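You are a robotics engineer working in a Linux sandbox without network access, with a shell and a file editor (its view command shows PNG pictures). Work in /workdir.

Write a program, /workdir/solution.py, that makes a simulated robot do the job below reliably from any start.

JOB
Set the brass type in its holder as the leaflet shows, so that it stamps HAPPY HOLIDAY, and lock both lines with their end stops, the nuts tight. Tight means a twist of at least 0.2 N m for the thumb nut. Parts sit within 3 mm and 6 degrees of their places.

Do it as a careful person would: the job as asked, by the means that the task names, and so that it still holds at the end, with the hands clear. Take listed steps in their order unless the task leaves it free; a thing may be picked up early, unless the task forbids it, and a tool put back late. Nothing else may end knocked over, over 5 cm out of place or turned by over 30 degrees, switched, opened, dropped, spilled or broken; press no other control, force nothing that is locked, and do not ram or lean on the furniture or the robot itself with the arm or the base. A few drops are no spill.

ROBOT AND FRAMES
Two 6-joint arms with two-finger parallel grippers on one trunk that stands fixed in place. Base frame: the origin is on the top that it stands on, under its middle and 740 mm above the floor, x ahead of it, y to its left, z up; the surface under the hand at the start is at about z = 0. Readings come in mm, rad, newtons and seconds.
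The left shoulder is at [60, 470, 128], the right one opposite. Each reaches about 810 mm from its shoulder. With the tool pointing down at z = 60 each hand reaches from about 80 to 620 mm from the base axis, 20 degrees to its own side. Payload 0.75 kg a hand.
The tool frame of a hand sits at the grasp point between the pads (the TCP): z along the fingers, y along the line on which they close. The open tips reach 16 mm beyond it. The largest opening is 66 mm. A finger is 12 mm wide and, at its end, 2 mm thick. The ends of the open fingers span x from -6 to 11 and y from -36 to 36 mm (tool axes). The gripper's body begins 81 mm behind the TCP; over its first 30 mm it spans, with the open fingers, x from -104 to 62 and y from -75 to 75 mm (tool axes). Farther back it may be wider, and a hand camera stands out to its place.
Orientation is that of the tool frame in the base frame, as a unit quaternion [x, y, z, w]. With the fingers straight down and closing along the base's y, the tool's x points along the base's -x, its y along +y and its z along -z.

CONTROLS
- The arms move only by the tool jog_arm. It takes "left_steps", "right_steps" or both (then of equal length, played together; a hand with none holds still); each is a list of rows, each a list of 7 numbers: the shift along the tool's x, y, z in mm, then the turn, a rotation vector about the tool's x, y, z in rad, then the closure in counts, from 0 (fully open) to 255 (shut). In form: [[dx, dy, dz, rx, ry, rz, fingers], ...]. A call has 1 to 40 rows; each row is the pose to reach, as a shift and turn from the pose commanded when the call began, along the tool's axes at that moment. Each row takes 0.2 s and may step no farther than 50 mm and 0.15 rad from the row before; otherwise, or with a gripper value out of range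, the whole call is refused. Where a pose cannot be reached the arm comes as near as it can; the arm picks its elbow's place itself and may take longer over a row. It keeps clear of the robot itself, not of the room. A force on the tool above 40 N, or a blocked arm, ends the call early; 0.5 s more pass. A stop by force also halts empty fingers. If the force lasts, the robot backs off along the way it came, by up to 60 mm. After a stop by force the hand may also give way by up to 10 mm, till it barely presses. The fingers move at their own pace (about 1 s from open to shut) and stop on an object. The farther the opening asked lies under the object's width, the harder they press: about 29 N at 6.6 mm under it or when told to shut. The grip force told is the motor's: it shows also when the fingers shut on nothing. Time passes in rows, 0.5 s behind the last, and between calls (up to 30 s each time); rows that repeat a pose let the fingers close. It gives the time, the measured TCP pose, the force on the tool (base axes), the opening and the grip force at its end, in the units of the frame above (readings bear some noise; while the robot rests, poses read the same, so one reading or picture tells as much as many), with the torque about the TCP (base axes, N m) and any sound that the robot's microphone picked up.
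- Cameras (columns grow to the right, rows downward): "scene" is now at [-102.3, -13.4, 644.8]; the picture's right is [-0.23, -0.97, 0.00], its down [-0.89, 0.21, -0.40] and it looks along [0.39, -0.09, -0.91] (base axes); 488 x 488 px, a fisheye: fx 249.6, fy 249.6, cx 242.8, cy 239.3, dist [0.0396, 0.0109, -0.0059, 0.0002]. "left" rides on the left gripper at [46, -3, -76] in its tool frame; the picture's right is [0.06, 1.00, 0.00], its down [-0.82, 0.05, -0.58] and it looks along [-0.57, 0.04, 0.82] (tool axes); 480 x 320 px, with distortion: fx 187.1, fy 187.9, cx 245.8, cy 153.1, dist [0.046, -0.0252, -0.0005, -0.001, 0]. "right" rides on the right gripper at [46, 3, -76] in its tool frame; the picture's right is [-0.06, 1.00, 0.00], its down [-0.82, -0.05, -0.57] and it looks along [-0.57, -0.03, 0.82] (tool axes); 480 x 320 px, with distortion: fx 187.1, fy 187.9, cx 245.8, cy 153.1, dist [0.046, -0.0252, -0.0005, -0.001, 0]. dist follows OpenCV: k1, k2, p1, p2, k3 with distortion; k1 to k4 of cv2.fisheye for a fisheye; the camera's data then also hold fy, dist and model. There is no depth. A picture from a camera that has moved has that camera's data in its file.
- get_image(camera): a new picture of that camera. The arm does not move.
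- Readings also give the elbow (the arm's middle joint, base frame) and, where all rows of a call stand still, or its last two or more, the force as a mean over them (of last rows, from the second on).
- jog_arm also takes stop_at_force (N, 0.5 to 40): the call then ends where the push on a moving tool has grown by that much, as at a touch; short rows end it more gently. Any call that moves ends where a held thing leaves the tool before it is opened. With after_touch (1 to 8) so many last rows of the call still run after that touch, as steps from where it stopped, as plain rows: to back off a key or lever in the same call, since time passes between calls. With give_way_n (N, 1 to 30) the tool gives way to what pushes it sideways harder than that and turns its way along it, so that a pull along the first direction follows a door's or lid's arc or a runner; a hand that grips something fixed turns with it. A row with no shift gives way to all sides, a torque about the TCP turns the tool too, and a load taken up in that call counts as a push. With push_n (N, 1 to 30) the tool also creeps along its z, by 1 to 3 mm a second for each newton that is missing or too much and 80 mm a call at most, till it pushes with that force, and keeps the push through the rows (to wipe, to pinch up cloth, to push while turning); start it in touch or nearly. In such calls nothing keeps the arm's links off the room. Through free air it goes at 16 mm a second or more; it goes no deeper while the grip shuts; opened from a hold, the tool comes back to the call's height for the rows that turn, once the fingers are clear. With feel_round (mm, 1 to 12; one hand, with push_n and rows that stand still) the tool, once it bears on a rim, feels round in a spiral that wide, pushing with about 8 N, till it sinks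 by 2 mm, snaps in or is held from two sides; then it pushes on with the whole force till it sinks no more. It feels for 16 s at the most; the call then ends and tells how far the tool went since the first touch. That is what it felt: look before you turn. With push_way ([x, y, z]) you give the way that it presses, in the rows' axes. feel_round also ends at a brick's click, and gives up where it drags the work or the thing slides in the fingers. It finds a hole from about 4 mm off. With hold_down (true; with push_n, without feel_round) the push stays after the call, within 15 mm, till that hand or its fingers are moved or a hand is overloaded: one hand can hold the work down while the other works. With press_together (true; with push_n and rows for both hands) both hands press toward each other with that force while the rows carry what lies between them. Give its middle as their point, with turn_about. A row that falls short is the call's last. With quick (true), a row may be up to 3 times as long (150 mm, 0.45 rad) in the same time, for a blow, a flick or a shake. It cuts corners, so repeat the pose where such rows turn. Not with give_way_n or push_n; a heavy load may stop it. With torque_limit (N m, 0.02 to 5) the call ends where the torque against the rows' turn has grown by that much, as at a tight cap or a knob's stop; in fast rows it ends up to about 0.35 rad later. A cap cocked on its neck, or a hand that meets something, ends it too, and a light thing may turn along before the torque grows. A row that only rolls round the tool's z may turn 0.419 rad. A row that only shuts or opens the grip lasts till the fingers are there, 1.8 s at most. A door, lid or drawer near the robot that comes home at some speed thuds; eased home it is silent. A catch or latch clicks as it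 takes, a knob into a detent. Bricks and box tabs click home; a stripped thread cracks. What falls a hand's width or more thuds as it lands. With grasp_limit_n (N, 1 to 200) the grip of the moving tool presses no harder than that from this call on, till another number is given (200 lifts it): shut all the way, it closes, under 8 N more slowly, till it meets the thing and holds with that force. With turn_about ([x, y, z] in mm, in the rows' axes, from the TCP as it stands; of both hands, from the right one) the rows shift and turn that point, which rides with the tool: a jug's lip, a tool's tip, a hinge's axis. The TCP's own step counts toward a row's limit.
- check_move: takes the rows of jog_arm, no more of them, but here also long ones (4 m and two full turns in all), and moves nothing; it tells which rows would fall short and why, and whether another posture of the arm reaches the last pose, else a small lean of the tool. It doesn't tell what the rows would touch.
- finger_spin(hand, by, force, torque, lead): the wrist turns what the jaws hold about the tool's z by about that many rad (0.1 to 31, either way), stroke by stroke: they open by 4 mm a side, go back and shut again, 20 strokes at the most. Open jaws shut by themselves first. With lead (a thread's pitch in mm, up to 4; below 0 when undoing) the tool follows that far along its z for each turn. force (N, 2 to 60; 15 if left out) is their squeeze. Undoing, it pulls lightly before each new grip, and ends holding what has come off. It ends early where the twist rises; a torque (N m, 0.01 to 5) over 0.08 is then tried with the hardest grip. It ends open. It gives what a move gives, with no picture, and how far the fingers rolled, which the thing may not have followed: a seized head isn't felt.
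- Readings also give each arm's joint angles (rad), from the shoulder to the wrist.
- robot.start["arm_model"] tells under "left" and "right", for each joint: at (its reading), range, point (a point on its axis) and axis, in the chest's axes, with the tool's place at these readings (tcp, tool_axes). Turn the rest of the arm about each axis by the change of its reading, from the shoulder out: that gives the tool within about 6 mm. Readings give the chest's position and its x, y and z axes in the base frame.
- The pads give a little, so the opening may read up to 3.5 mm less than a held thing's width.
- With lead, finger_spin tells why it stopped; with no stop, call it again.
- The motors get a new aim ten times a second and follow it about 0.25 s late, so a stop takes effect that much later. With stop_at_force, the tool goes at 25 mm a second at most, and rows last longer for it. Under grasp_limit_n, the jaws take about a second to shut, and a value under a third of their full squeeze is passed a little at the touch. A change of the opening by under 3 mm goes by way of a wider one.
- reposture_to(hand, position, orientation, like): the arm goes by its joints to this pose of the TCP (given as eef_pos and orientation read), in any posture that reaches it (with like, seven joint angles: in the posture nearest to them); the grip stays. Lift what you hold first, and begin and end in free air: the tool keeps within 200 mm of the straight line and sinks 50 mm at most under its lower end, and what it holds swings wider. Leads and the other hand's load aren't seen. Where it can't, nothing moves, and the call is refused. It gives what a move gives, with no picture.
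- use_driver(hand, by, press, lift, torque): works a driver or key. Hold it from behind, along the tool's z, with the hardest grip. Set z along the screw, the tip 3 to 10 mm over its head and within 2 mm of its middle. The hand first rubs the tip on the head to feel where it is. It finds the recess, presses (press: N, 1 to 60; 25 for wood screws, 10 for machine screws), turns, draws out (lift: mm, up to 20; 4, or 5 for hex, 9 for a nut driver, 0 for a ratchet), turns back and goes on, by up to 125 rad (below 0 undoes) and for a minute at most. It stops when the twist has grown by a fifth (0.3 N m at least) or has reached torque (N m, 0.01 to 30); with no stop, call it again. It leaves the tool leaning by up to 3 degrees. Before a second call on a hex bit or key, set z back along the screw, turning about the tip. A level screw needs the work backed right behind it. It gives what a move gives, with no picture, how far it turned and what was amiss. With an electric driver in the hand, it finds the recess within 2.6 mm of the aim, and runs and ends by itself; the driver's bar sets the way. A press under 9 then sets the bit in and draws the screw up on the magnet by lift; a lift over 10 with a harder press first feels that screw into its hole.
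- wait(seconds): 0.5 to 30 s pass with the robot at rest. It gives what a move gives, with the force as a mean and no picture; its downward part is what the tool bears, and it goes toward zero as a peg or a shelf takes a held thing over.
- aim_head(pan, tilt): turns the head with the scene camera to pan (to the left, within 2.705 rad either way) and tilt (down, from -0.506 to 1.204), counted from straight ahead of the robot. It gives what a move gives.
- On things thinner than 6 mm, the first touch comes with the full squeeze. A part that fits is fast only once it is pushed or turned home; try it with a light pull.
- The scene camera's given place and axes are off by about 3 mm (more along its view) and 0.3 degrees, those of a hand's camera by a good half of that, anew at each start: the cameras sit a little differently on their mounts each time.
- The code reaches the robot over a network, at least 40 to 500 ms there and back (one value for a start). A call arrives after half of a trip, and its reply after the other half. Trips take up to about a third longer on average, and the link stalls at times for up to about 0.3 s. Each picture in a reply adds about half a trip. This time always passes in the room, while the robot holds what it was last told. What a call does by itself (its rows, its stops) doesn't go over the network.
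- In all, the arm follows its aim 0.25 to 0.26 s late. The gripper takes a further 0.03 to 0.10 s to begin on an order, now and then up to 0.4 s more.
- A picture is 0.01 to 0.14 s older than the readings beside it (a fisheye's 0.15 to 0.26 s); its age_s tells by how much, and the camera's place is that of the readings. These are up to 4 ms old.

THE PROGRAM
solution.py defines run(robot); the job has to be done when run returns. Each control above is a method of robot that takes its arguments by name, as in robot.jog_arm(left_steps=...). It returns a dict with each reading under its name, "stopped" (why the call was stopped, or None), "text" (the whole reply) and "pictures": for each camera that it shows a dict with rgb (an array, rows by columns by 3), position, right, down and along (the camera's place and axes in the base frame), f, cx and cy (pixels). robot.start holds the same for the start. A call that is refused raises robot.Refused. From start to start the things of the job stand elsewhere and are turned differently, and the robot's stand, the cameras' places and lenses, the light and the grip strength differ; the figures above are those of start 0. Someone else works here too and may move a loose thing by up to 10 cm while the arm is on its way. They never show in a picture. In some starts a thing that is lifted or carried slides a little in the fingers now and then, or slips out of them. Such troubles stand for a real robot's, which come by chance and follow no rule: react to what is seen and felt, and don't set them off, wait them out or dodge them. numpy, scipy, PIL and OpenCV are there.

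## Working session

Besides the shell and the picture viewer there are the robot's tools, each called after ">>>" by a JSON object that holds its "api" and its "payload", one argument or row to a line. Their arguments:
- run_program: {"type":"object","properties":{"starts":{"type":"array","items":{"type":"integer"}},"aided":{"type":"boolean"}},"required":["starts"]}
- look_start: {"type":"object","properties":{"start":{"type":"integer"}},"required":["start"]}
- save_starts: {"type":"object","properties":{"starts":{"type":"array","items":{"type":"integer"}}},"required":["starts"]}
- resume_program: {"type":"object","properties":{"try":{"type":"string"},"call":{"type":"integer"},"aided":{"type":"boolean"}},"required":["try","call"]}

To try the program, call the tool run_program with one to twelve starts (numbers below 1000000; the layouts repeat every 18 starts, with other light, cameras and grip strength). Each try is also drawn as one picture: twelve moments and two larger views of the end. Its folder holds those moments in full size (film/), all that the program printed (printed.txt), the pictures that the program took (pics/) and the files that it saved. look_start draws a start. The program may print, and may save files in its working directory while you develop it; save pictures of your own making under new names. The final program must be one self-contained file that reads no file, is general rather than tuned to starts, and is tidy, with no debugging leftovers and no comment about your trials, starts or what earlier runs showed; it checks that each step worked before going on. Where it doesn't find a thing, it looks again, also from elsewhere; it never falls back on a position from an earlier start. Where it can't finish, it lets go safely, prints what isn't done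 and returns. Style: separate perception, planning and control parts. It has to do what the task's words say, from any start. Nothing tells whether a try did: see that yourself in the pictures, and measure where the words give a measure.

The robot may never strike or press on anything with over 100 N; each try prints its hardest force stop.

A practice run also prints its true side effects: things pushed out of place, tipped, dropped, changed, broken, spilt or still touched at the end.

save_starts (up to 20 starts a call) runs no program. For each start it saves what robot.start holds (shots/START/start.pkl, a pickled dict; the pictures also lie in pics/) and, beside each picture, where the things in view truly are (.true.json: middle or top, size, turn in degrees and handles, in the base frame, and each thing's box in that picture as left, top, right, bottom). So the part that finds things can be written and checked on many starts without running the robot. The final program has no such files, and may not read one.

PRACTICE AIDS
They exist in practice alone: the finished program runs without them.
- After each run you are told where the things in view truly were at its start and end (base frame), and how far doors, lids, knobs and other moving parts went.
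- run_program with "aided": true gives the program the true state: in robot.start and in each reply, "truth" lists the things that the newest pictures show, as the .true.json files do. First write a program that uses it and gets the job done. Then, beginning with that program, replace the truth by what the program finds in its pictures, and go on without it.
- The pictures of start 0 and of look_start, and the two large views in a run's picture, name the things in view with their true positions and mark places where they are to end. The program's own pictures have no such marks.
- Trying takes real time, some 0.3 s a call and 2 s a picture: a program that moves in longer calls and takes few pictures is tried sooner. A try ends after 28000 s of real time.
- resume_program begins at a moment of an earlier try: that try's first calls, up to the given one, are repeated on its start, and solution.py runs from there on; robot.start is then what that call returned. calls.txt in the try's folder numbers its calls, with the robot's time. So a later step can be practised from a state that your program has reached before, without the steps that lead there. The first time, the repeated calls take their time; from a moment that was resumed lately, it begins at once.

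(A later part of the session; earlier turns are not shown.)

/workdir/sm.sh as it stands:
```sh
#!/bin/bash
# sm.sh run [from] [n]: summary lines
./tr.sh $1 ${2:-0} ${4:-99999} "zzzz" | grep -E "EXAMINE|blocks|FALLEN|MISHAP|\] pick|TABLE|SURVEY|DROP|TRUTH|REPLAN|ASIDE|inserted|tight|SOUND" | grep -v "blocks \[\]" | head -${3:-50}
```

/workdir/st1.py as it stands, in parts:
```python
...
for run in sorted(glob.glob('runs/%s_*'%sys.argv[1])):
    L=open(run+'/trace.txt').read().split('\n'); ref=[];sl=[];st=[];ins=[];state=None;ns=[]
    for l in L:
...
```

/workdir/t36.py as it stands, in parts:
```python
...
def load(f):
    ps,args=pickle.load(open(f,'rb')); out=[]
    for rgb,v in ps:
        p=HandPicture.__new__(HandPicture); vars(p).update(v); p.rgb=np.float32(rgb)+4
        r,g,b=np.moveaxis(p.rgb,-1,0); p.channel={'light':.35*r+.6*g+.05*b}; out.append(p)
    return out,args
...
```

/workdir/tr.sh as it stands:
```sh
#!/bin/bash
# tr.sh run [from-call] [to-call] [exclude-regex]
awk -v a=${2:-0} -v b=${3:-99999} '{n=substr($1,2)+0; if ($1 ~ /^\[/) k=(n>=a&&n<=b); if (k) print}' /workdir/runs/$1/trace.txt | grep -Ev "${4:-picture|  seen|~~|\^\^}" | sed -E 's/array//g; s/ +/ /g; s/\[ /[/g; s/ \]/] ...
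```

>>> {"api": "resume_program", "payload": {
  "try": "017_start9",
  "call": 215,
  "aided": true
}}

```text
start 9: the program ran to its end; ended at 1347 s after 266 calls; force stops 0; side effects: none; picture: runs/018_start9/film.png
truly, at the start (base frame, mm): brass star type middle [487.0, -43.0, 12.0], turned 159.0 degrees; brass type letter h middle [377.0, 395.0, 17.0], turned -88.0 degrees; brass type letter a middle [342.0, -43.0, 17.0], turned -90.0 degrees; brass type letter p middle [212.0, 598.0, 12.0], turned -119.0 degrees; brass type letter p middle [562.0, 395.0, 12.0], turned -84.0 degrees; brass type letter y middle [342.0, -139.0, 17.0], turned -90.0 degrees; brass star type middle [468.0, 590.0, 12.0], turned -21.0 degrees; brass type letter h middle [317.0, 488.0, 17.0], turned -88.0 degrees; brass type letter o middle [451.0, 28.0, 12.0], turned 4.0 degrees; brass type letter l middle [487.0, 235.0, 12.0], turned 109.0 degrees; brass type letter i middle [135.0, 55.0, 12.0], turned 164.0 degrees; brass type letter d middle [454.0, 320.0, 12.0], turned 98.0 degrees; brass type letter a middle [398.0, -43.0, 17.0], turned -90.0 degrees; brass type letter y middle [398.0, -139.0, 17.0], turned -90.0 degrees; end stop middle [186.0, 306.0, 5.0], turned 50.0 degrees; end stop middle [263.0, 32.0, 5.0], turned -67.0 degrees
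truly, at the end (base frame, mm): brass star type middle [487.0, -43.0, 12.0], turned 159.0 degrees; brass type letter h middle [377.0, 395.0, 17.0], turned -88.0 degrees; brass type letter p middle [212.0, 598.0, 12.0], turned -119.0 degrees; brass type letter p middle [562.0, 395.0, 12.0], turned -84.0 degrees; brass type letter y middle [342.0, -139.0, 17.0], turned -90.0 degrees; brass star type middle [468.0, 590.0, 12.0], turned -21.0 degrees; brass type letter o middle [492.0, 194.0, 9.0], turned -79.0 degrees; brass type letter l middle [99.0, 155.0, 7.0], turned 175.0 degrees; brass type letter d middle [140.0, 49.0, 12.0], turned 59.0 degrees; brass type letter a middle [398.0, -43.0, 17.0], turned -90.0 degrees; brass type letter y middle [398.0, -139.0, 17.0], turned -90.0 degrees; end stop middle [213.0, 124.0, 5.0], turned 139.0 degrees; end stop middle [103.0, 193.0, 5.0], turned -7.0 degrees; thumb nut middle [447.0, 268.0, 6.0], turned -17.0 degrees; thumb nut middle [144.0, -43.0, 6.0], turned -99.0 degrees; brass type letter e middle [379.0, 346.0, 17.0], turned -87.0 degrees
SystemExit: dev time cap
calls 481 sim 1346 real 852
```

```bash
cd /workdir; W=175 ./sm.sh 018_start9 0 60 | grep -v "blocks \[" 
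```

```text
[217 0s] pick left I standing [369.5 369.6 28.] yaw -110 tilt 0 gap 7 cost 0.0 final
[221 640s] REPLAN
[223 640s] pick left stop standing [189. 306.2 10.] yaw -130 tilt 0 gap 7 cost 0.0 final
[232 660s] DROP stop table [220. 120.]
[235 663s] pick left nut standing [263.5 313.2 12.] yaw 0 tilt 0 gap 7 cost 0.0 final
[246 684s] DROP nut table [460. 260.]
[251 696s] TABLE parts HEPNYAA*YPH*n unexplained [('block', ([138., 134.])), ('block', ([98., 160.])), ('block', ([486., 198.])), ('block', ([446., 276.])), ('stop', ([212., 1
[251 696s] TRUTH [('o', [492.0, 194.0, 9.0], 90, -79.0), ('l', [99.0, 155.0, 7.0], 90, 175.0), ('i', [366.0, 364.0, 16.0], 48, 82.0), ('d', [135.0, 127.0, 12.0], 180, -86.0)]
[288 801s] TABLE parts HEPNYAA*YPH*nnss unexplained [('block', ([138., 134.])), ('block', ([98., 160.])), ('block', ([486., 198.]))]
[288 801s] TRUTH [('o', [492.0, 194.0, 9.0], 90, -79.0), ('l', [99.0, 155.0, 7.0], 90, 175.0), ('d', [135.0, 127.0, 12.0], 180, -86.0), ('nut', [447.0, 268.0, 6.0], 180, -17.0
[335 942s] FALLEN 5 [137.9 126. 22.] yaw -86 [16.3 21.4 22.] [1.02 0.97 0.95 0.81]
[335 942s] EXAMINE [137.88 126.03 23. 0.]
[337 942s] pick left block lying [137.9 126. 22.] yaw -86 tilt 36 gap 7 cost 3.0 relay [102.4 90.1 12.8] yaw -30
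[370 1026s] TABLE parts HEPNYAA*YPH*nnss unexplained [('block', ([106., 92.])), ('block', ([98., 160.])), ('block', ([486., 198.]))]
[370 1026s] TRUTH [('o', [492.0, 194.0, 9.0], 90, -79.0), ('l', [99.0, 155.0, 7.0], 90, 175.0), ('d', [106.0, 86.0, 9.0], 90, -30.0), ('nut', [447.0, 268.0, 6.0], 180, -17.0)]
[418 1177s] FALLEN 4 [108.3 86.3 16.9] yaw -32 [20.6 21.4 16.9] [2.77 1. 0.96 1.3]
[418 1177s] EXAMINE [108.27 86.35 23. 0.]
[420 1177s] pick left block lying [108.3 86.3 16.9] yaw -32 tilt 36 gap 7 cost 3.0 relay [147.5 52.9 14.1] yaw -120
[447 1238s] TABLE parts HEPNYAA*YPH*nnssD unexplained [('block', ([98., 160.])), ('block', ([486., 198.]))]
[447 1238s] TRUTH [('o', [492.0, 194.0, 9.0], 90, -79.0), ('l', [99.0, 155.0, 7.0], 90, 175.0), ('nut', [447.0, 268.0, 6.0], 180, -17.0)]
```

```bash
cd /workdir && rm resume.json; for r in runs/014_start* runs/016_start* runs/017_start*; do grep -B3 -H REPLAN $r/trace.txt | grep -E "pick|seen" | sed -E 's/ +/ /g; s/runs\///; s/\/trace.txt//' | cut -c1-110; done | head -40; python3 - <<'E'
import json,glob
d=json.load(open(glob.glob('/workdir/shots/4/**/*scene*.true.json',recursive=True)[0]))
t=d if isinstance(d,list) else d['things']
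print([x['name'] for x in t])
E
```

```text
014_start12-[919 2259s] pick left L standing [348.4 92. 29.1] yaw -90 tilt 0 gap 7 cost 3.0 relay [260. 160. 2
014_start12-[921 2266s] seen parts 4 unexpl 1 words 110 off [-0.1 0.17 -0.49 -0.28 0.58 -3.78] [ 2.58 0.44 -1.
014_start2-[95 335s] pick left H standing [401.1 231.8 28. ] yaw -79 tilt -24 gap 7 cost 2.0 final
014_start2-[99 354s] seen *E parts 20 unexpl 0 words 11 off [ 1.25 -0.06 -0.3 -2.68 -1.7 -0.08] [ 0.3 0.27 -1.
014_start2-[425 1166s] pick right I standing [ 337.6 -279. 28. ] yaw 114 tilt 0 gap 7 cost 0.0 final
014_start2-[427 1172s] seen YN parts 11 unexpl 0 words 29 off [-0.81 0.08 0.11 1.56 -2.31 -3.3 ] [-0.81 1.09 -
014_start2-[3059 13306s] pick left * standing [405.6 26.1 33.7] yaw 91 tilt 0 gap 7 cost 0.0 relay [160. -60. 
014_start2-[3061 13312s] seen E parts 11 unexpl 0 words 84 off [ 1.19 0. -0.31 -2.65 -1.53 -0.2 ] [ 0.44 0.76 
014_start3-[201 595s] pick left P standing [441.5 370.9 23. ] yaw 70 tilt 0 gap 7 cost 0.0 final
014_start3-[204 608s] seen parts 16 unexpl 2 words 24 off [ 0.43 0.05 0.02 -1.03 2.07 0.44] [-1.43 0.42 0.09] 
014_start5-[286 813s] pick left * standing [344.5 76.2 32.2] yaw 90 tilt 0 gap 7 cost 0.0 relay [160. 80. 23.]
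014_start5-[289 829s] seen parts 14 unexpl 2 words 40 off [ 0.92 0.01 0.08 -2.02 0.69 -1.5 ] [ 1.74 0.27 -1.21
016_start0-[317 558s] pick right stop standing [ -54. -110.7 10. ] yaw 22 tilt -36 gap 7 cost 8.2 relay [120. 
016_start0-[321 593s] seen parts 16 unexpl 0 words 10 off [ 0.97 -0.34 0.12 -1.54 -0.38 -4.2 ] [-1.21 0.11 1.4
016_start10-[660 1231s] pick right I standing [ 328.8 -389.6 23. ] yaw -121 tilt 0 gap 7 cost 0.0 final
016_start10-[664 1243s] seen Y parts 17 unexpl 1 words 18 off [-0.07 0.49 -0.26 0.35 0.94 -1.39] [-0.92 0.63 2
016_start11-[920 1742s] pick left nut standing [289.7 150.8 27. ] yaw -0 tilt -12 gap 7 cost 2.5 relay [220. 2
016_start11-[923 1756s] seen parts 17 unexpl 3 words 74 off [ 0.68 -0.35 0.11 -2.27 0.9 -4.61] [-0.33 -0.03 1.
016_start13-[221 478s] pick left stop standing [189.9 179. 10. ] yaw -29 tilt 0 gap 7 cost 0.0 final
016_start13-[224 485s] seen (stop) parts 16 unexpl 0 words 11 off [ 0.98 0.21 -0.21 -0.58 2.55 -4.15] [ 0.26 1
016_start7-[411 701s] pick left nut standing [395.6 150.1 27. ] yaw -0 tilt 12 gap 7 cost 2.5 relay [260. 180.
016_start7-[415 712s] seen EHP parts 17 unexpl 4 words 41 off [-0.77 -0.06 -0.1 1.68 0.2 -1.56] [ 1.62 0.78 -3
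017_start0-[156 547s] pick left L standing [333.2 93.5 22.8] yaw -25 tilt 0 gap 7 cost 0.0 final
017_start0-[159 558s] seen L parts 21 unexpl 6 words 10 off [ 2.51 0.46 -0.5 3. 1.55 2.05] [-0.04 0.81 -1.78] 
017_start0-[198 672s] pick right stop standing [ -74.3 -115.7 10. ] yaw 26 tilt 0 gap 7 cost 2.2 relay [100. -
017_start0-[202 687s] seen parts 18 unexpl 7 words 0 off [ 4.56 -0.01 -0.11 -1.56 -0.1 -4.28] [-1.46 0.67 1.04
017_start8-[104 329s] pick left L standing [162.5 87.8 23.1] yaw -144 tilt 0 gap 7 cost 0.0 final
017_start8-[108 340s] seen (stop) parts 19 unexpl 0 words 10 off [-0.17 0.16 -0.09 0.79 0.37 -0.69] [ 0.44 -0.
['brass star type', 'brass type letter h', 'brass type letter a', 'brass type letter p', 'brass type letter p', 'brass type letter y', 'brass star type', 'brass type letter h', 'brass type letter o', 'brass type letter l', 'brass type letter i', 'brass type letter d', 'brass type letter a', 'brass type letter y', 'end stop', 'end stop']
```

```bash
cd /workdir; ls; wc -l src/*.py; cat cap.txt; cat plan.json
```

```text
__pycache__
build.py
cal.py
cal0.pkl
cap.txt
chain.py
crop.py
det4.pkl
dev.py
e1.py
e2.py
e3.py
e4.py
e5.py
e6.py
e7.py
e8.py
ed.py
explore.py
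geo.py
gl.py
hooks.py
kin.py
mont.py
pics
pics.py
plan.json
prog.py
runs
shots
sm.sh
solution.py
solution_dev.py
src
src_bak1
src_bak2
src_bak3
st1.py
start0
t1.py
t10.py
t11.py
t12.py
t13.py
t14.py
t15.py
t16.py
t17.py
t18.py
t19.py
t2.py
t20.py
t21.py
t22.py
t23.py
t24.py
t25.py
t26.py
t27.py
t28.py
t29.py
t3.py
t30.py
t31.py
t32.py
t33.py
t34.py
t35.py
t36.py
t37.py
t38.py
t4.py
t5.py
t6.py
t7.py
t8.py
t9.py
text.npy
tr.sh
v
x_check.py
x_drop.py
x_nut.py
   198 src/1_common.py
   488 src/2_pictures.py
   102 src/3_table.py
   279 src/4_atlas.py
   354 src/5_plan.py
   177 src/6_arm.py
   626 src/7_job.py
  2224 total
1500
{"0": "drop_test(job,0)", "3": "drop_test(job,3)", "4": "drop_test(job,4)", "6": "drop_test(job,6)", "7": "drop_test(job,7)", "8": "drop_test(job,8)", "9": "drop_test(job,9)", "10": "drop_test(job,10)", "11": "drop_test(job,11)", "13": "drop_test(job,13)"}# NOTES (dev only)
```

```bash
cd /workdir; cat src/7_job.py
```

```text
# =============================================================================
# Control: getting about and looking
# =============================================================================

TIME_ALLOWED = 6000.0  # seconds, after which the job is given up
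FROM_ABOVE = {"tilts": (17,), "aim": (0, 0, 74)}
FROM_ASLANT = [{"tilts": (tilt,), "aim": (x, 0, z)}
               for tilt, x, z in ((-34, 20, 34), (-24, -8, 44), (-12, -40, 47), (0, -76, 42))]


class Scout:
    """Takes the cameras to where they see, and keeps the Atlas up to date."""

    def __init__(self, robot):
        self.robot = robot
        self.atlas = Atlas({side: Chain(robot.start, side) for side in SIDES})
        self.planner = Planner(self.atlas)
        self.arms = {side: Arm(robot, side, self.atlas) for side in SIDES}

    @property
    def has_time(self):
        return max(arm.time for arm in self.arms.values()) < TIME_ALLOWED

    def _route(self, side, start, goal, opening, *lead_in):
        """The first of the planner's routes that the robot finds no fault with, or None."""
        routes = itertools.islice(self.planner.routes(side, start, goal, opening), 3)
        return next((path for path in routes if self.arms[side].can_follow(*lead_in, path)), None)

    def _route_from_here(self, side, goal):
        for other in SIDES:
            if other != side:
                self.park(other)
        return self._route(side, self.arms[side].pose, goal, self.arms[side].opening)

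    def can_make(self, move):
        start, goal = (tool_pose(pose, move.grasp) for pose in (move.start, move.goal))
        there = self._route_from_here(move.side, start)
        return bool(there and self._route(move.side, start, goal, move.grasp.width, there))

    def try_travel(self, side, goal):
        """Takes a hand to a pose, with the other one parked. Tells whether there was a route."""
        path = self._route_from_here(side, goal)
        if path:
            self.arms[side].follow(path)
        return bool(path)

    def travel(self, side, goal):
        if not self.try_travel(side, goal):
            raise Mishap(f"no route for the {side} hand")

    def park(self, side):
        arm, home = self.arms[side], self.planner.parking(side)
        if apart(arm.pose[:3, 3], home[:3, 3]) > 60:
            path = self.atlas.table and self._route(side, arm.pose, home, WIDE_OPEN)
            arm.follow(path or self.planner.retreat(side, arm.pose))
        arm.pin_command()

    def look_at(self, point, earlier=None, **wishes):
        """A picture of a point from the best pose that can be reached, or None."""
        earlier = [] if earlier is None else earlier
        for side, tool in itertools.islice(self.planner.views(point, earlier=earlier, **wishes), 8):
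            if self.try_travel(side, tool):
                earlier.append(tool)
                picture = self.arms[side].picture()
                self.atlas.absorb(picture)
                return picture
        earlier.append(np.eye(4))
        return None

    def view_table(self):
        for side in SIDES:
            self.park(side)
        for pan, tilt in ((0, 1.0), (0.2, 1.15), (-0.2, 0.85)):
            self.robot.aim_head(pan=pan, tilt=tilt)
            self.robot.wait(seconds=0.5)
            table = TableView(Picture(self.robot.get_image(camera="scene")["pictures"]["scene"]))
            if ((table.holder is not None or self.atlas.holder)
                    and (table.leaflet is not None or self.atlas.leaflet is not None)):
                self.atlas.take_table(table)
                return
        raise Mishap("the holder and the leaflet are not to be seen")

    def calibrate(self, side):
        """Looks at some type and at the holder from several sides, to learn an arm's errors."""
        point, earlier = self.planner.practice_point(side), []
        for tilts, distance, margin in (((0,), 100, 25), ((20,), 90, 20), ((-20,), 75, 12),
                                        ((0, 10), 68, 5)):
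            self.look_at(point, earlier, sides=[side], tilts=tilts, aim=(0, 0, distance),
                         margin=margin)
        earlier = []
        for x in (-65, -40, -90, -65, -65):
            self.look_at(carry(self.atlas.holder.pose, (x, 0, RAIL_TOP)), earlier, sides=[side])
            if self.atlas.words_seen(side) >= 9:
                break
        if self.atlas.words_seen(side) < 4:
            raise Mishap(f"the {side} hand does not find the holder where it should be")

    def look_at_hints(self):
        """Has a close look, or two, at each thing that is not known yet."""
        def worth_a_look(hint):
            stops = sum(part.kind == "stop" for part in self.atlas.known())
            return len(hint.views) < 2 and (hint.kind != "stop" or stops < len(LINES))

        while hints := list(filter(worth_a_look, self.atlas.unexplained())):
            hint = min(hints, key=lambda hint: (hint.kind, min(
                apart(hint.state, arm.pose[:3, 3]) for arm in self.arms.values())))
            self.look_at(hint.state[:3], hint.views)

    def look_aslant(self, point, yaw):
        """A picture of the side of a thing that faces away from a yaw, or None."""
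        yaws = np.degrees(yaw) + np.array([0, -25, 25])
        pictures = (self.look_at(point, yaws=yaws, **stance) for stance in FROM_ASLANT)
        return next(filter(None, pictures), None)

    def examine(self, hint):
        """Finds out from all sides how a thing lies that is not on its foot, and notes the part."""
        floor = self.atlas.ground(hint.state)[0]
        point = np.r_[hint.state[:2], floor + 15]
        picture = (self.look_at(point, hint.views, **FROM_ABOVE)
                   or self.look_at(point, hint.views))
        if hint not in self.atlas.unexplained():
            return
        outlines = find_outlines(picture, hint.kind, point, self.atlas.known()) if picture else []
        if not outlines:
            self.atlas.hints.remove(hint)
            return
        pose = outlines[0][0]
        hint.state[:2] = pose[:2, 3]
        pictures = [self.look_aslant(pose[:3, 3] - (0, 0, 5), yaw_of(pose) + turn)
                    for turn in np.arange(4) * np.pi / 2]
        if hint not in self.atlas.unexplained():
            return
        pose, size = find_fallen([picture, *filter(None, pictures)], hint.kind, outlines[0],
                                 self.atlas.ground(hint.state)[0], self.atlas.known())
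        if size.min() > 6:
            hint.state[:2] = pose[:2, 3]
            self.atlas.parts.append(Part.at(hint.kind, pose, size=tuple(size), posture="lying"))
        else:
            self.atlas.hints.remove(hint)

    def look_for_strays(self, point):
        """Looks down on a place for things that the head's camera has not told apart."""
        picture = self.look_at(point, **FROM_ABOVE)
        for kind in ("block", "stop") if picture else ():
            for pose, _ in find_outlines(picture, kind, point, self.atlas.known()):
                if all(apart(pose[:3, 3], hint.state) > 20 for hint in self.atlas.unexplained()):
                    self.atlas.expect(kind, pose)


# =============================================================================
# Control: taking parts and putting them in their places
# =============================================================================

MOST_SLIDE = {"stop": 2.5, "nut": 1.6}
AROUND_STUD = ((0, 0), (0.9, 0), (-0.9, 0), (0, 0.9), (0, -0.9), (1.8, 0), (-1.8, 0))

Load = namedtuple("Load", "side part grasp mark")


class Setter:
    """Carries out moves. Each step raises a Mishap if it did not work."""

    def __init__(self, scout):
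        self.scout, self.atlas, self.planner = scout, scout.atlas, scout.planner
        self.load = None

    @property
    def arm(self):
        return self.scout.arms[self.load.side]

    def pick(self, move):
        """Takes a part. Tells False if a look from close by calls for a new plan."""
        arm, part, grasp = self.scout.arms[move.side], move.part, move.grasp
        turn = inverse(part.pose) @ move.start
        self.scout.travel(move.side, aloft(tool_pose(move.start, grasp)))
        seen = self.atlas.absorb(arm.picture())
        if part.posture == "standing" and part not in seen:
            self.atlas.doubt(part)
            return False
        start = part.pose @ turn
        if not self.planner.can_grasp(Room(self.atlas, part), move.side, start, grasp, -0.8):
            return False
        tool = tool_pose(start, grasp)
        arm.set_fingers(grasp.width + 2 * grasp.gap)
        above = raised(tool, part.state[2] + 10 + abs(grasp.tilt) / 8 - carry(tool, PINCH)[2])
        arm.go(above)
        arm.settle(above, tolerance=grasp.gap / 4)
        arm.go(tool, 6)
        if arm.miss(tool)[2] > -5.0:
            arm.settle(tool, tolerance=0.8)
        if arm.miss(tool)[2] < -3.5:
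            raise Mishap(f"something is in the {move.side} hand's way")
        arm.set_fingers(0)
        self.atlas.forget(part)
        hold, offset = squeezed(inverse(arm.pose) @ start, grasp.hold), np.eye(4)
        if part.posture == "lying":
            grasp = grasp._replace(width=max(arm.opening + 1, 10.5))
        elif part.kind in GLYPHS:
            offset = find_mark(arm.picture(), part.kind, arm.pose @ hold)
        if offset is None or not -4 < arm.opening - grasp.width < 1:
            arm.set_fingers(move.grasp.width + 2 * grasp.gap)
            raise Mishap(f"{part.kind} is not between the fingers as it should be")
        grasp = grasp._replace(hold=hold @ frame(0.6 * offset[:3, 3]))
        self.load = Load(move.side, part, grasp, hold @ offset)
        return True

    def is_holding(self):
        return self.load is not None and self.arm.opening > self.load.grasp.width / 2

    def has_slid(self):
        """Whether the held part has left the place that it had between the fingers."""
        _, part, grasp, mark = self.load
        picture = self.arm.picture()
        self.atlas.absorb_words(picture)
        if not self.is_holding():
            raise Mishap(f"{part.kind} has slipped out")
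        offset = find_mark(picture, part.kind, self.arm.pose @ mark)
        if offset is None:
            return part.kind in GLYPHS
        if part.kind in HOLES:
            grasp = grasp._replace(hold=mark @ frame(offset[:3, 3] / 2))
            self.load = self.load._replace(grasp=grasp)
        return apart(offset[:3, 3], (0, 0)) > MOST_SLIDE.get(part.kind, 1.4)

    def let_go(self, gap):
        """Lets go of the held part and rises. A stop that stands on its edge is pushed over."""
        arm, (_, part, grasp, _) = self.arm, self.load
        arm.relax()
        arm.set_fingers(grasp.width + 2 * gap)
        self.load = None
        if part.kind == "stop" and grasp.width < 15:
            at_its_top = raised(arm.pose, 16 - carry(arm.pose, (0, 0, FINGERTIP))[2])
            arm.go(at_its_top)
            arm.go(at_its_top @ frame((0, gap + 17, 0)), 4)
        arm.rise()
        arm.set_fingers(WIDE_OPEN)

    def put_down(self, goal):
        """Puts the held part down. Tells False if it could not get there, or the spot is taken."""
        arm, (side, part, grasp, _) = self.arm, self.load
        tool = tool_pose(goal, grasp)
        if not self.scout.try_travel(side, aloft(tool)):
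            return False
        self.atlas.absorb(arm.picture())
        if not self.planner.is_free(part, goal[:3, 3]):
            return False
        arm.go(raised(tool, 6))
        arm.go(raised(tool, -2), 3)
        self.let_go(7)
        self.atlas.expect(part.kind, goal)
        self.atlas.absorb(arm.picture())
        return True

    def put_aside(self):
        """Puts the held part on a bare spot, where it comes to rest squarely."""
        side, part, grasp, _ = self.load
        self.arm.rise()
        spots = self.planner.aside(side, part, grasp, self.arm.pose[:3, 3])
        if not any(map(self.put_down, spots)):
            self.scout.park(side)
            raise Mishap(f"no spot to put {part.kind} on")

    def insert(self, place, hover, tries):
        """Lowers the held part to a place in the holder's frame, shifted by each of the tries.

        Gives how high it then stands above the place, or None if it had slid in the fingers.
        """
        arm, (side, part, _, _) = self.arm, self.load

        def held_at(x, y, z):
            return tool_pose(self.atlas.holder.pose @ frame((x, y, z)) @ place, self.load.grasp)

        self.scout.travel(side, held_at(-3 * (part.kind in GLYPHS), 0, hover + 11))
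        for x, y in tries:
            if self.has_slid():
                return None
            foot = carry(self.load.grasp.hold, (0, 0, -part.size[2]))
            arm.go(held_at(x, y, hover), 5)
            arm.settle(held_at(x, y, hover), foot, 0.45)
            for z in (hover - 10, -2.5) if hover > 12 else (-2.5,):
                arm.go(held_at(x, y, z), 3)
                height = -arm.miss(held_at(x, y, 0), foot)[2]
                if height > hover - 6.5:
                    break
            if height < max(3.0, hover / 4):
                return height
            arm.go(held_at(x, y, hover + 3), 5)
        raise Mishap(f"{part.kind} does not go into its place")

    def set_type(self, slot, line_end):
        """Sets a piece of type a little short of its place, and slides it home."""
        arm, grasp = self.arm, self.load.grasp
        place = frame((line_end - 3.5, 0, 0)) @ slot.place
        height = self.insert(place, 8.5, ((0, 0), (-1, 1.3), (-1, -1.3)))
        if height is None:
            return False
        home = frame((5, 0, height + 0.3)) @ slot.place
        arm.go(tool_pose(self.atlas.holder.pose @ home, grasp), 2)
        self.let_go(4)
        return True

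    def set_stop(self, slot):
        if self.insert(slot.place, STUD_TOP - PLATE_TOP + 3.5, AROUND_STUD) is None:
            return False
        self.let_go(4)
        return True

    def set_nut(self, slot, goal):
        """Puts a nut on its stud and starts it on the thread."""
        arm, side = self.arm, self.load.side
        place = slot.place @ level(0, 0, 0, yaw_of(goal) - self.atlas.holder.state[3])
        if self.insert(raised(place, NUT_TRAVEL - 1.5), 6.0, AROUND_STUD) is None:
            return False
        self.load = None
        last = self.planner.stroke(side, self.planner.on_nut(side, slot))[1]
        self.screw_down(side, slot, arm.roll(last - arm.wrist_roll, torque_limit=0.1) is None)
        return True

    def screw_down(self, side, slot, resists=False):
        """Runs a nut down its stud, stroke by stroke, and tightens it."""
        arm, tool = self.scout.arms[side], self.planner.on_nut(side, slot)
        first, last = self.planner.stroke(side, tool)

        def grip(roll):
            arm.roll(roll - arm.wrist_roll)
            turned = tool @ level(0, 0, 0, roll - arm.chain.joints(tool)[5])
            arm.go(turned, 6)
            arm.settle(turned, (0, 0, PINCH[2]), 1.2)
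            arm.set_fingers(0)
            if abs(arm.opening - SIZE["nut"][0]) > 4:
                raise Mishap("the nut is not between the fingers")

        for _ in range(int(2 * np.pi * (NUT_TRAVEL + 4) / NUT_PITCH / max(last - first, 1))):
            arm.set_fingers(CLEAR_OF_NUT)
            if resists:
                arm.rise()
                grip(np.clip(arm.wrist_roll, first, last - 1.0))
                tight = self.tighten(arm)
                arm.set_fingers(CLEAR_OF_NUT)
                if tight:
                    arm.rise()
                    return arm.set_fingers(WIDE_OPEN)
            grip(first)
            resists = arm.roll(last - first, 0.24, torque_limit=0.1) is None
        raise Mishap("the nut does not get tight")

    @staticmethod
    def tighten(arm):
        """Turns in small steps till the twist is there or the pads slip. Tells if it was enough."""
        twists, best = [], 0.0
        while len(twists) < 20 and best < TWIST_WANTED:
            twist = arm.roll(0.045, 0.016)
            if twist is None:
                raise Mishap("the hand was stopped on the nut")
            twists.append(twist)
            best = max(best, sum(twists[-3:]) / 3)
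        arm.roll(-0.02, 0.016)
        return best > TWIST_ENOUGH


# =============================================================================
# Control: the job
# =============================================================================

class Job:
    """Fills one slot after the other, checks each, and starts afresh after a mishap."""

    MOST_TRIES = 16

    def __init__(self, robot):
        self.robot = robot
        self.scout = Scout(robot)
        self.atlas, self.planner = self.scout.atlas, self.scout.planner
        self.setter = Setter(self.scout)
        self.slots = job_slots()
        self.tries = [0] * len(self.slots)
        self.tried_grips, self.unsearched = [], []
        self.lines_checked = False

    def open_slots(self):
        return [index for index in range(len(self.slots)) if index not in self.atlas.seated]

    def line_of(self, index):
        """The slots of type in a slot's channel."""
        return [other for other, slot in enumerate(self.slots)
                if slot.kind in GLYPHS and slot.place[1, 3] == self.slots[index].place[1, 3]]

    # ----- checking

    def offset_of(self, picture, index):
        """How a slot's part lies from its place, or None if the picture does not show it there."""
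        kind, pose = self.slots[index].kind, self.atlas.holder.pose @ self.slots[index].place
        if kind == "stop":
            match = find_stop(picture, pose, 3, on_steel=True)
            return match and inverse(pose) @ match.pose
        return find_mark(picture, kind, pose, (0, 1, 5) if kind in GLYPHS else (0, 1))

    def check(self, indices, picture=None):
        """Looks at seated parts, from several sides if need be. Gives those that are amiss."""
        amiss, views = list(indices), {index: [] for index in indices}
        while amiss:
            for index in list(amiss) if picture else []:
                pose = self.atlas.holder.pose @ self.slots[index].place
                if picture.range_to(pose[:3, 3]) < 190 and picture.shows(carry(pose, ring(11))):
                    offset = self.offset_of(picture, index)
                    kind = self.slots[index].kind
                    if (offset is not None
                            and apart(offset[:3, 3], (0, 0)) < (3.5 if kind == "stop" else 2.4)
                            and abs(yaw_of(offset)) < np.radians(12 if kind == "O" else 5)):
                        self.atlas.seated[index].state[:2] = (pose @ offset)[:2, 3]
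                        amiss.remove(index)
            index = next((index for index in amiss if len(views[index]) < 2), None)
            if index is None:
                break
            picture = self.scout.look_at(self.atlas.seated[index].state[:3], views[index])
        return amiss

    def reopen(self, index):
        """Counts a slot's part as loose again, and the type that follows it in its line."""
        later = [other for other in self.line_of(index) if other > index]
        for other in [index] + later:
            if part := self.atlas.seated.pop(other, None):
                self.atlas.expect(part.kind, part.pose)

    def check_type(self):
        """Checks the lines that have no stop yet."""
        unlocked = [self.line_of(index) for index in self.open_slots()
                    if self.slots[index].kind == "stop"]
        for index in self.check([index for index in sum(unlocked, [])
                                 if index in self.atlas.seated]):
            self.reopen(index)

    def line_end(self, index):
        """How far the last piece of type in a slot's channel stands back from its place."""
        last = max((other for other in self.line_of(index) if other in self.atlas.seated),
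                   default=None)
        if last is None:
            return 0.0
        x = carry(inverse(self.atlas.holder.pose), self.atlas.seated[last].state[:3])[0]
        return min(0.0, x - self.slots[last].place[0, 3])

    # ----- finding

    def candidates(self, kind):
        parts = [part for part in self.atlas.parts if part.kind == kind]
        unread = [part for part in self.atlas.parts if part.kind == "block"]
        return parts or (unread if kind != "stop" else [])

    def search(self, kind):
        """Looks for a part, ever more thoroughly, till one is known."""
        def examine_fallen():
            for hint in self.atlas.unexplained():
                if (hint.kind == "stop") == (kind == "stop") and not self.candidates(kind):
                    self.scout.examine(hint)

        def sweep():
            while self.unsearched and self.scout.has_time and not self.candidates(kind):
                self.scout.look_for_strays(self.unsearched.pop())
                self.scout.look_at_hints()
                examine_fallen()

        for step in (self.scout.look_at_hints, self.scout.view_table, self.scout.look_at_hints,
                     examine_fallen, sweep):
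            if self.candidates(kind):
                break
            step()
        return self.candidates(kind)

    def plan_search(self, point):
        """Lays out where to look for a missing part, from a point outward."""
        self.unsearched = sorted(self.planner.hiding_places(), key=lambda spot: -apart(spot, point))

    def stray(self):
        """A loose part that lies on the holder, the farthest from the bar first, or None."""
        for hint in self.atlas.unexplained():
            if self.atlas.on_holder(hint.state):
                self.scout.examine(hint)
        strays = [part for part in self.atlas.parts if self.atlas.on_holder(part.state)]
        return min(strays, default=None,
                   key=lambda part: carry(inverse(self.atlas.holder.pose), part.state[:3])[0])

    # ----- doing

    def advance(self, index):
        """Makes one move toward filling a slot."""
        slot, stray = self.slots[index], self.stray()
        place = self.atlas.holder.pose @ slot.place
        if stray and stray.kind == slot.kind == "nut" and apart(stray.state, place[:3, 3]) < 5:
            self.atlas.forget(stray)
            side = min(SIDES, key=lambda side: self.planner.strain(
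                side, self.planner.on_nut(side, slot)))
            self.scout.travel(side, aloft(self.planner.on_nut(side, slot)))
            self.setter.screw_down(side, slot)
            return self.confirm(index, side)
        if stray and stray.kind != slot.kind:
            its_slot = next((self.slots[other] for other in self.open_slots()
                             if self.slots[other].kind == stray.kind), slot)
            moves = self.planner.moves([stray], its_slot, to_slot=False)
        else:
            moves = self.planner.moves([stray] if stray else self.search(slot.kind), slot)
        move = self.choose(moves)
        if move is None:
            self.tried_grips.clear()
            raise Mishap(f"no way to bring {slot.kind} to its place")
        self.tried_grips.append((move.side, tool_pose(move.start, move.grasp)))
        if not self.setter.pick(move):
            return None
        self.tried_grips.clear()
        if move.final and self.set_part(index, move):
            self.confirm(index, move.side)
        elif move.final or not self.setter.put_down(move.goal):
            self.setter.put_aside()
        return None

    def choose(self, moves):
        """The first move that the robot can make, and whose grip has not just failed twice."""
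        def failures(move):
            tool = tool_pose(move.start, move.grasp)
            return sum(side == move.side and apart(pose[:3, 3], tool[:3, 3]) < 5
                       and np.linalg.norm(turn_vector(pose[:3, :3] @ tool[:3, :3].T)) < 0.15
                       for side, pose in self.tried_grips)

        return next((move for move in itertools.islice(moves, 40)
                     if failures(move) < 2 and self.scout.can_make(move)), None)

    def confirm(self, index, side):
        slot = self.slots[index]
        self.atlas.seated[index] = Part.at(slot.kind, self.atlas.holder.pose @ slot.place)
        picture = self.scout.arms[side].picture()
        self.atlas.absorb(picture)
        if self.check([index], picture):
            self.reopen(index)
            raise Mishap(f"{slot.kind} does not sit in its place")

    def set_part(self, index, move):
        slot = self.slots[index]
        if slot.kind == "nut":
            return self.setter.set_nut(slot, move.goal)
        if slot.kind == "stop":
            return self.setter.set_stop(slot)
        return self.setter.set_type(slot, self.line_end(index))

    def free_hands(self):
        if self.setter.is_holding():
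            self.setter.put_aside()
        elif self.setter.load:
            self.plan_search(self.setter.arm.pose[:3, 3])
            self.setter.load = None
        for arm in self.scout.arms.values():
            if arm.closure == 255:
                arm.set_fingers(arm.opening + 10)
            arm.rise()
            arm.set_fingers(WIDE_OPEN)

    def start_afresh(self):
        self.free_hands()
        self.scout.view_table()
        self.check_type()
        for x in (-40, -135):
            self.scout.look_for_strays(carry(self.atlas.holder.pose, (x, 0, 25)))
        self.scout.look_at_hints()

    def prepare(self):
        self.atlas.clear()
        self.free_hands()
        self.scout.view_table()
        self.plan_search(carry(self.atlas.holder.pose, (PLATE_MIDDLE, 0, 0)))
        for side in SIDES:
            self.scout.calibrate(side)
        self.scout.look_at_hints()

    def attempt(self, step, *arguments):
        """Takes a step, and tells whether it went without a mishap."""
        try:
            step(*arguments)
        except (Mishap, self.robot.Refused) as mishap:
            print(f"Setback: {mishap}")
            return False
        return True

    def recover(self, step):
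        """Takes a step that may need several attempts."""
        return any(self.attempt(step) for _ in range(4))

    def next_step(self, index):
        if self.slots[index].kind == "stop" and not self.lines_checked:
            self.check_type()
            self.lines_checked = self.open_slots()[0] == index
        else:
            self.tries[index] += 1
            self.advance(index)

    def work(self):
        while self.open_slots() and self.scout.has_time:
            index = self.open_slots()[0]
            if self.tries[index] == self.MOST_TRIES:
                return
            if not self.attempt(self.next_step, index):
                self.lines_checked = False
                if not self.recover(self.start_afresh):
                    return

    def check_result(self):
        """Has a last look at the type and the nuts; a stop under its nut cannot have moved."""
        self.free_hands()
        for index in self.check([index for index in self.atlas.seated
                                 if self.slots[index].kind != "stop"]):
            del self.atlas.seated[index]

    def stand_clear(self):
        self.free_hands()
        for side in SIDES:
            self.scout.park(side)

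    def finish(self):
        self.recover(self.check_result)
        self.recover(self.stand_clear)
        undone = [self.slots[index].kind for index in self.open_slots()]
        print("Not done: " + ", ".join(undone) if undone else "Both lines are set and locked.")


def run(robot):
    job = Job(robot)
    if job.recover(job.prepare):
        job.work()
    job.finish()
```

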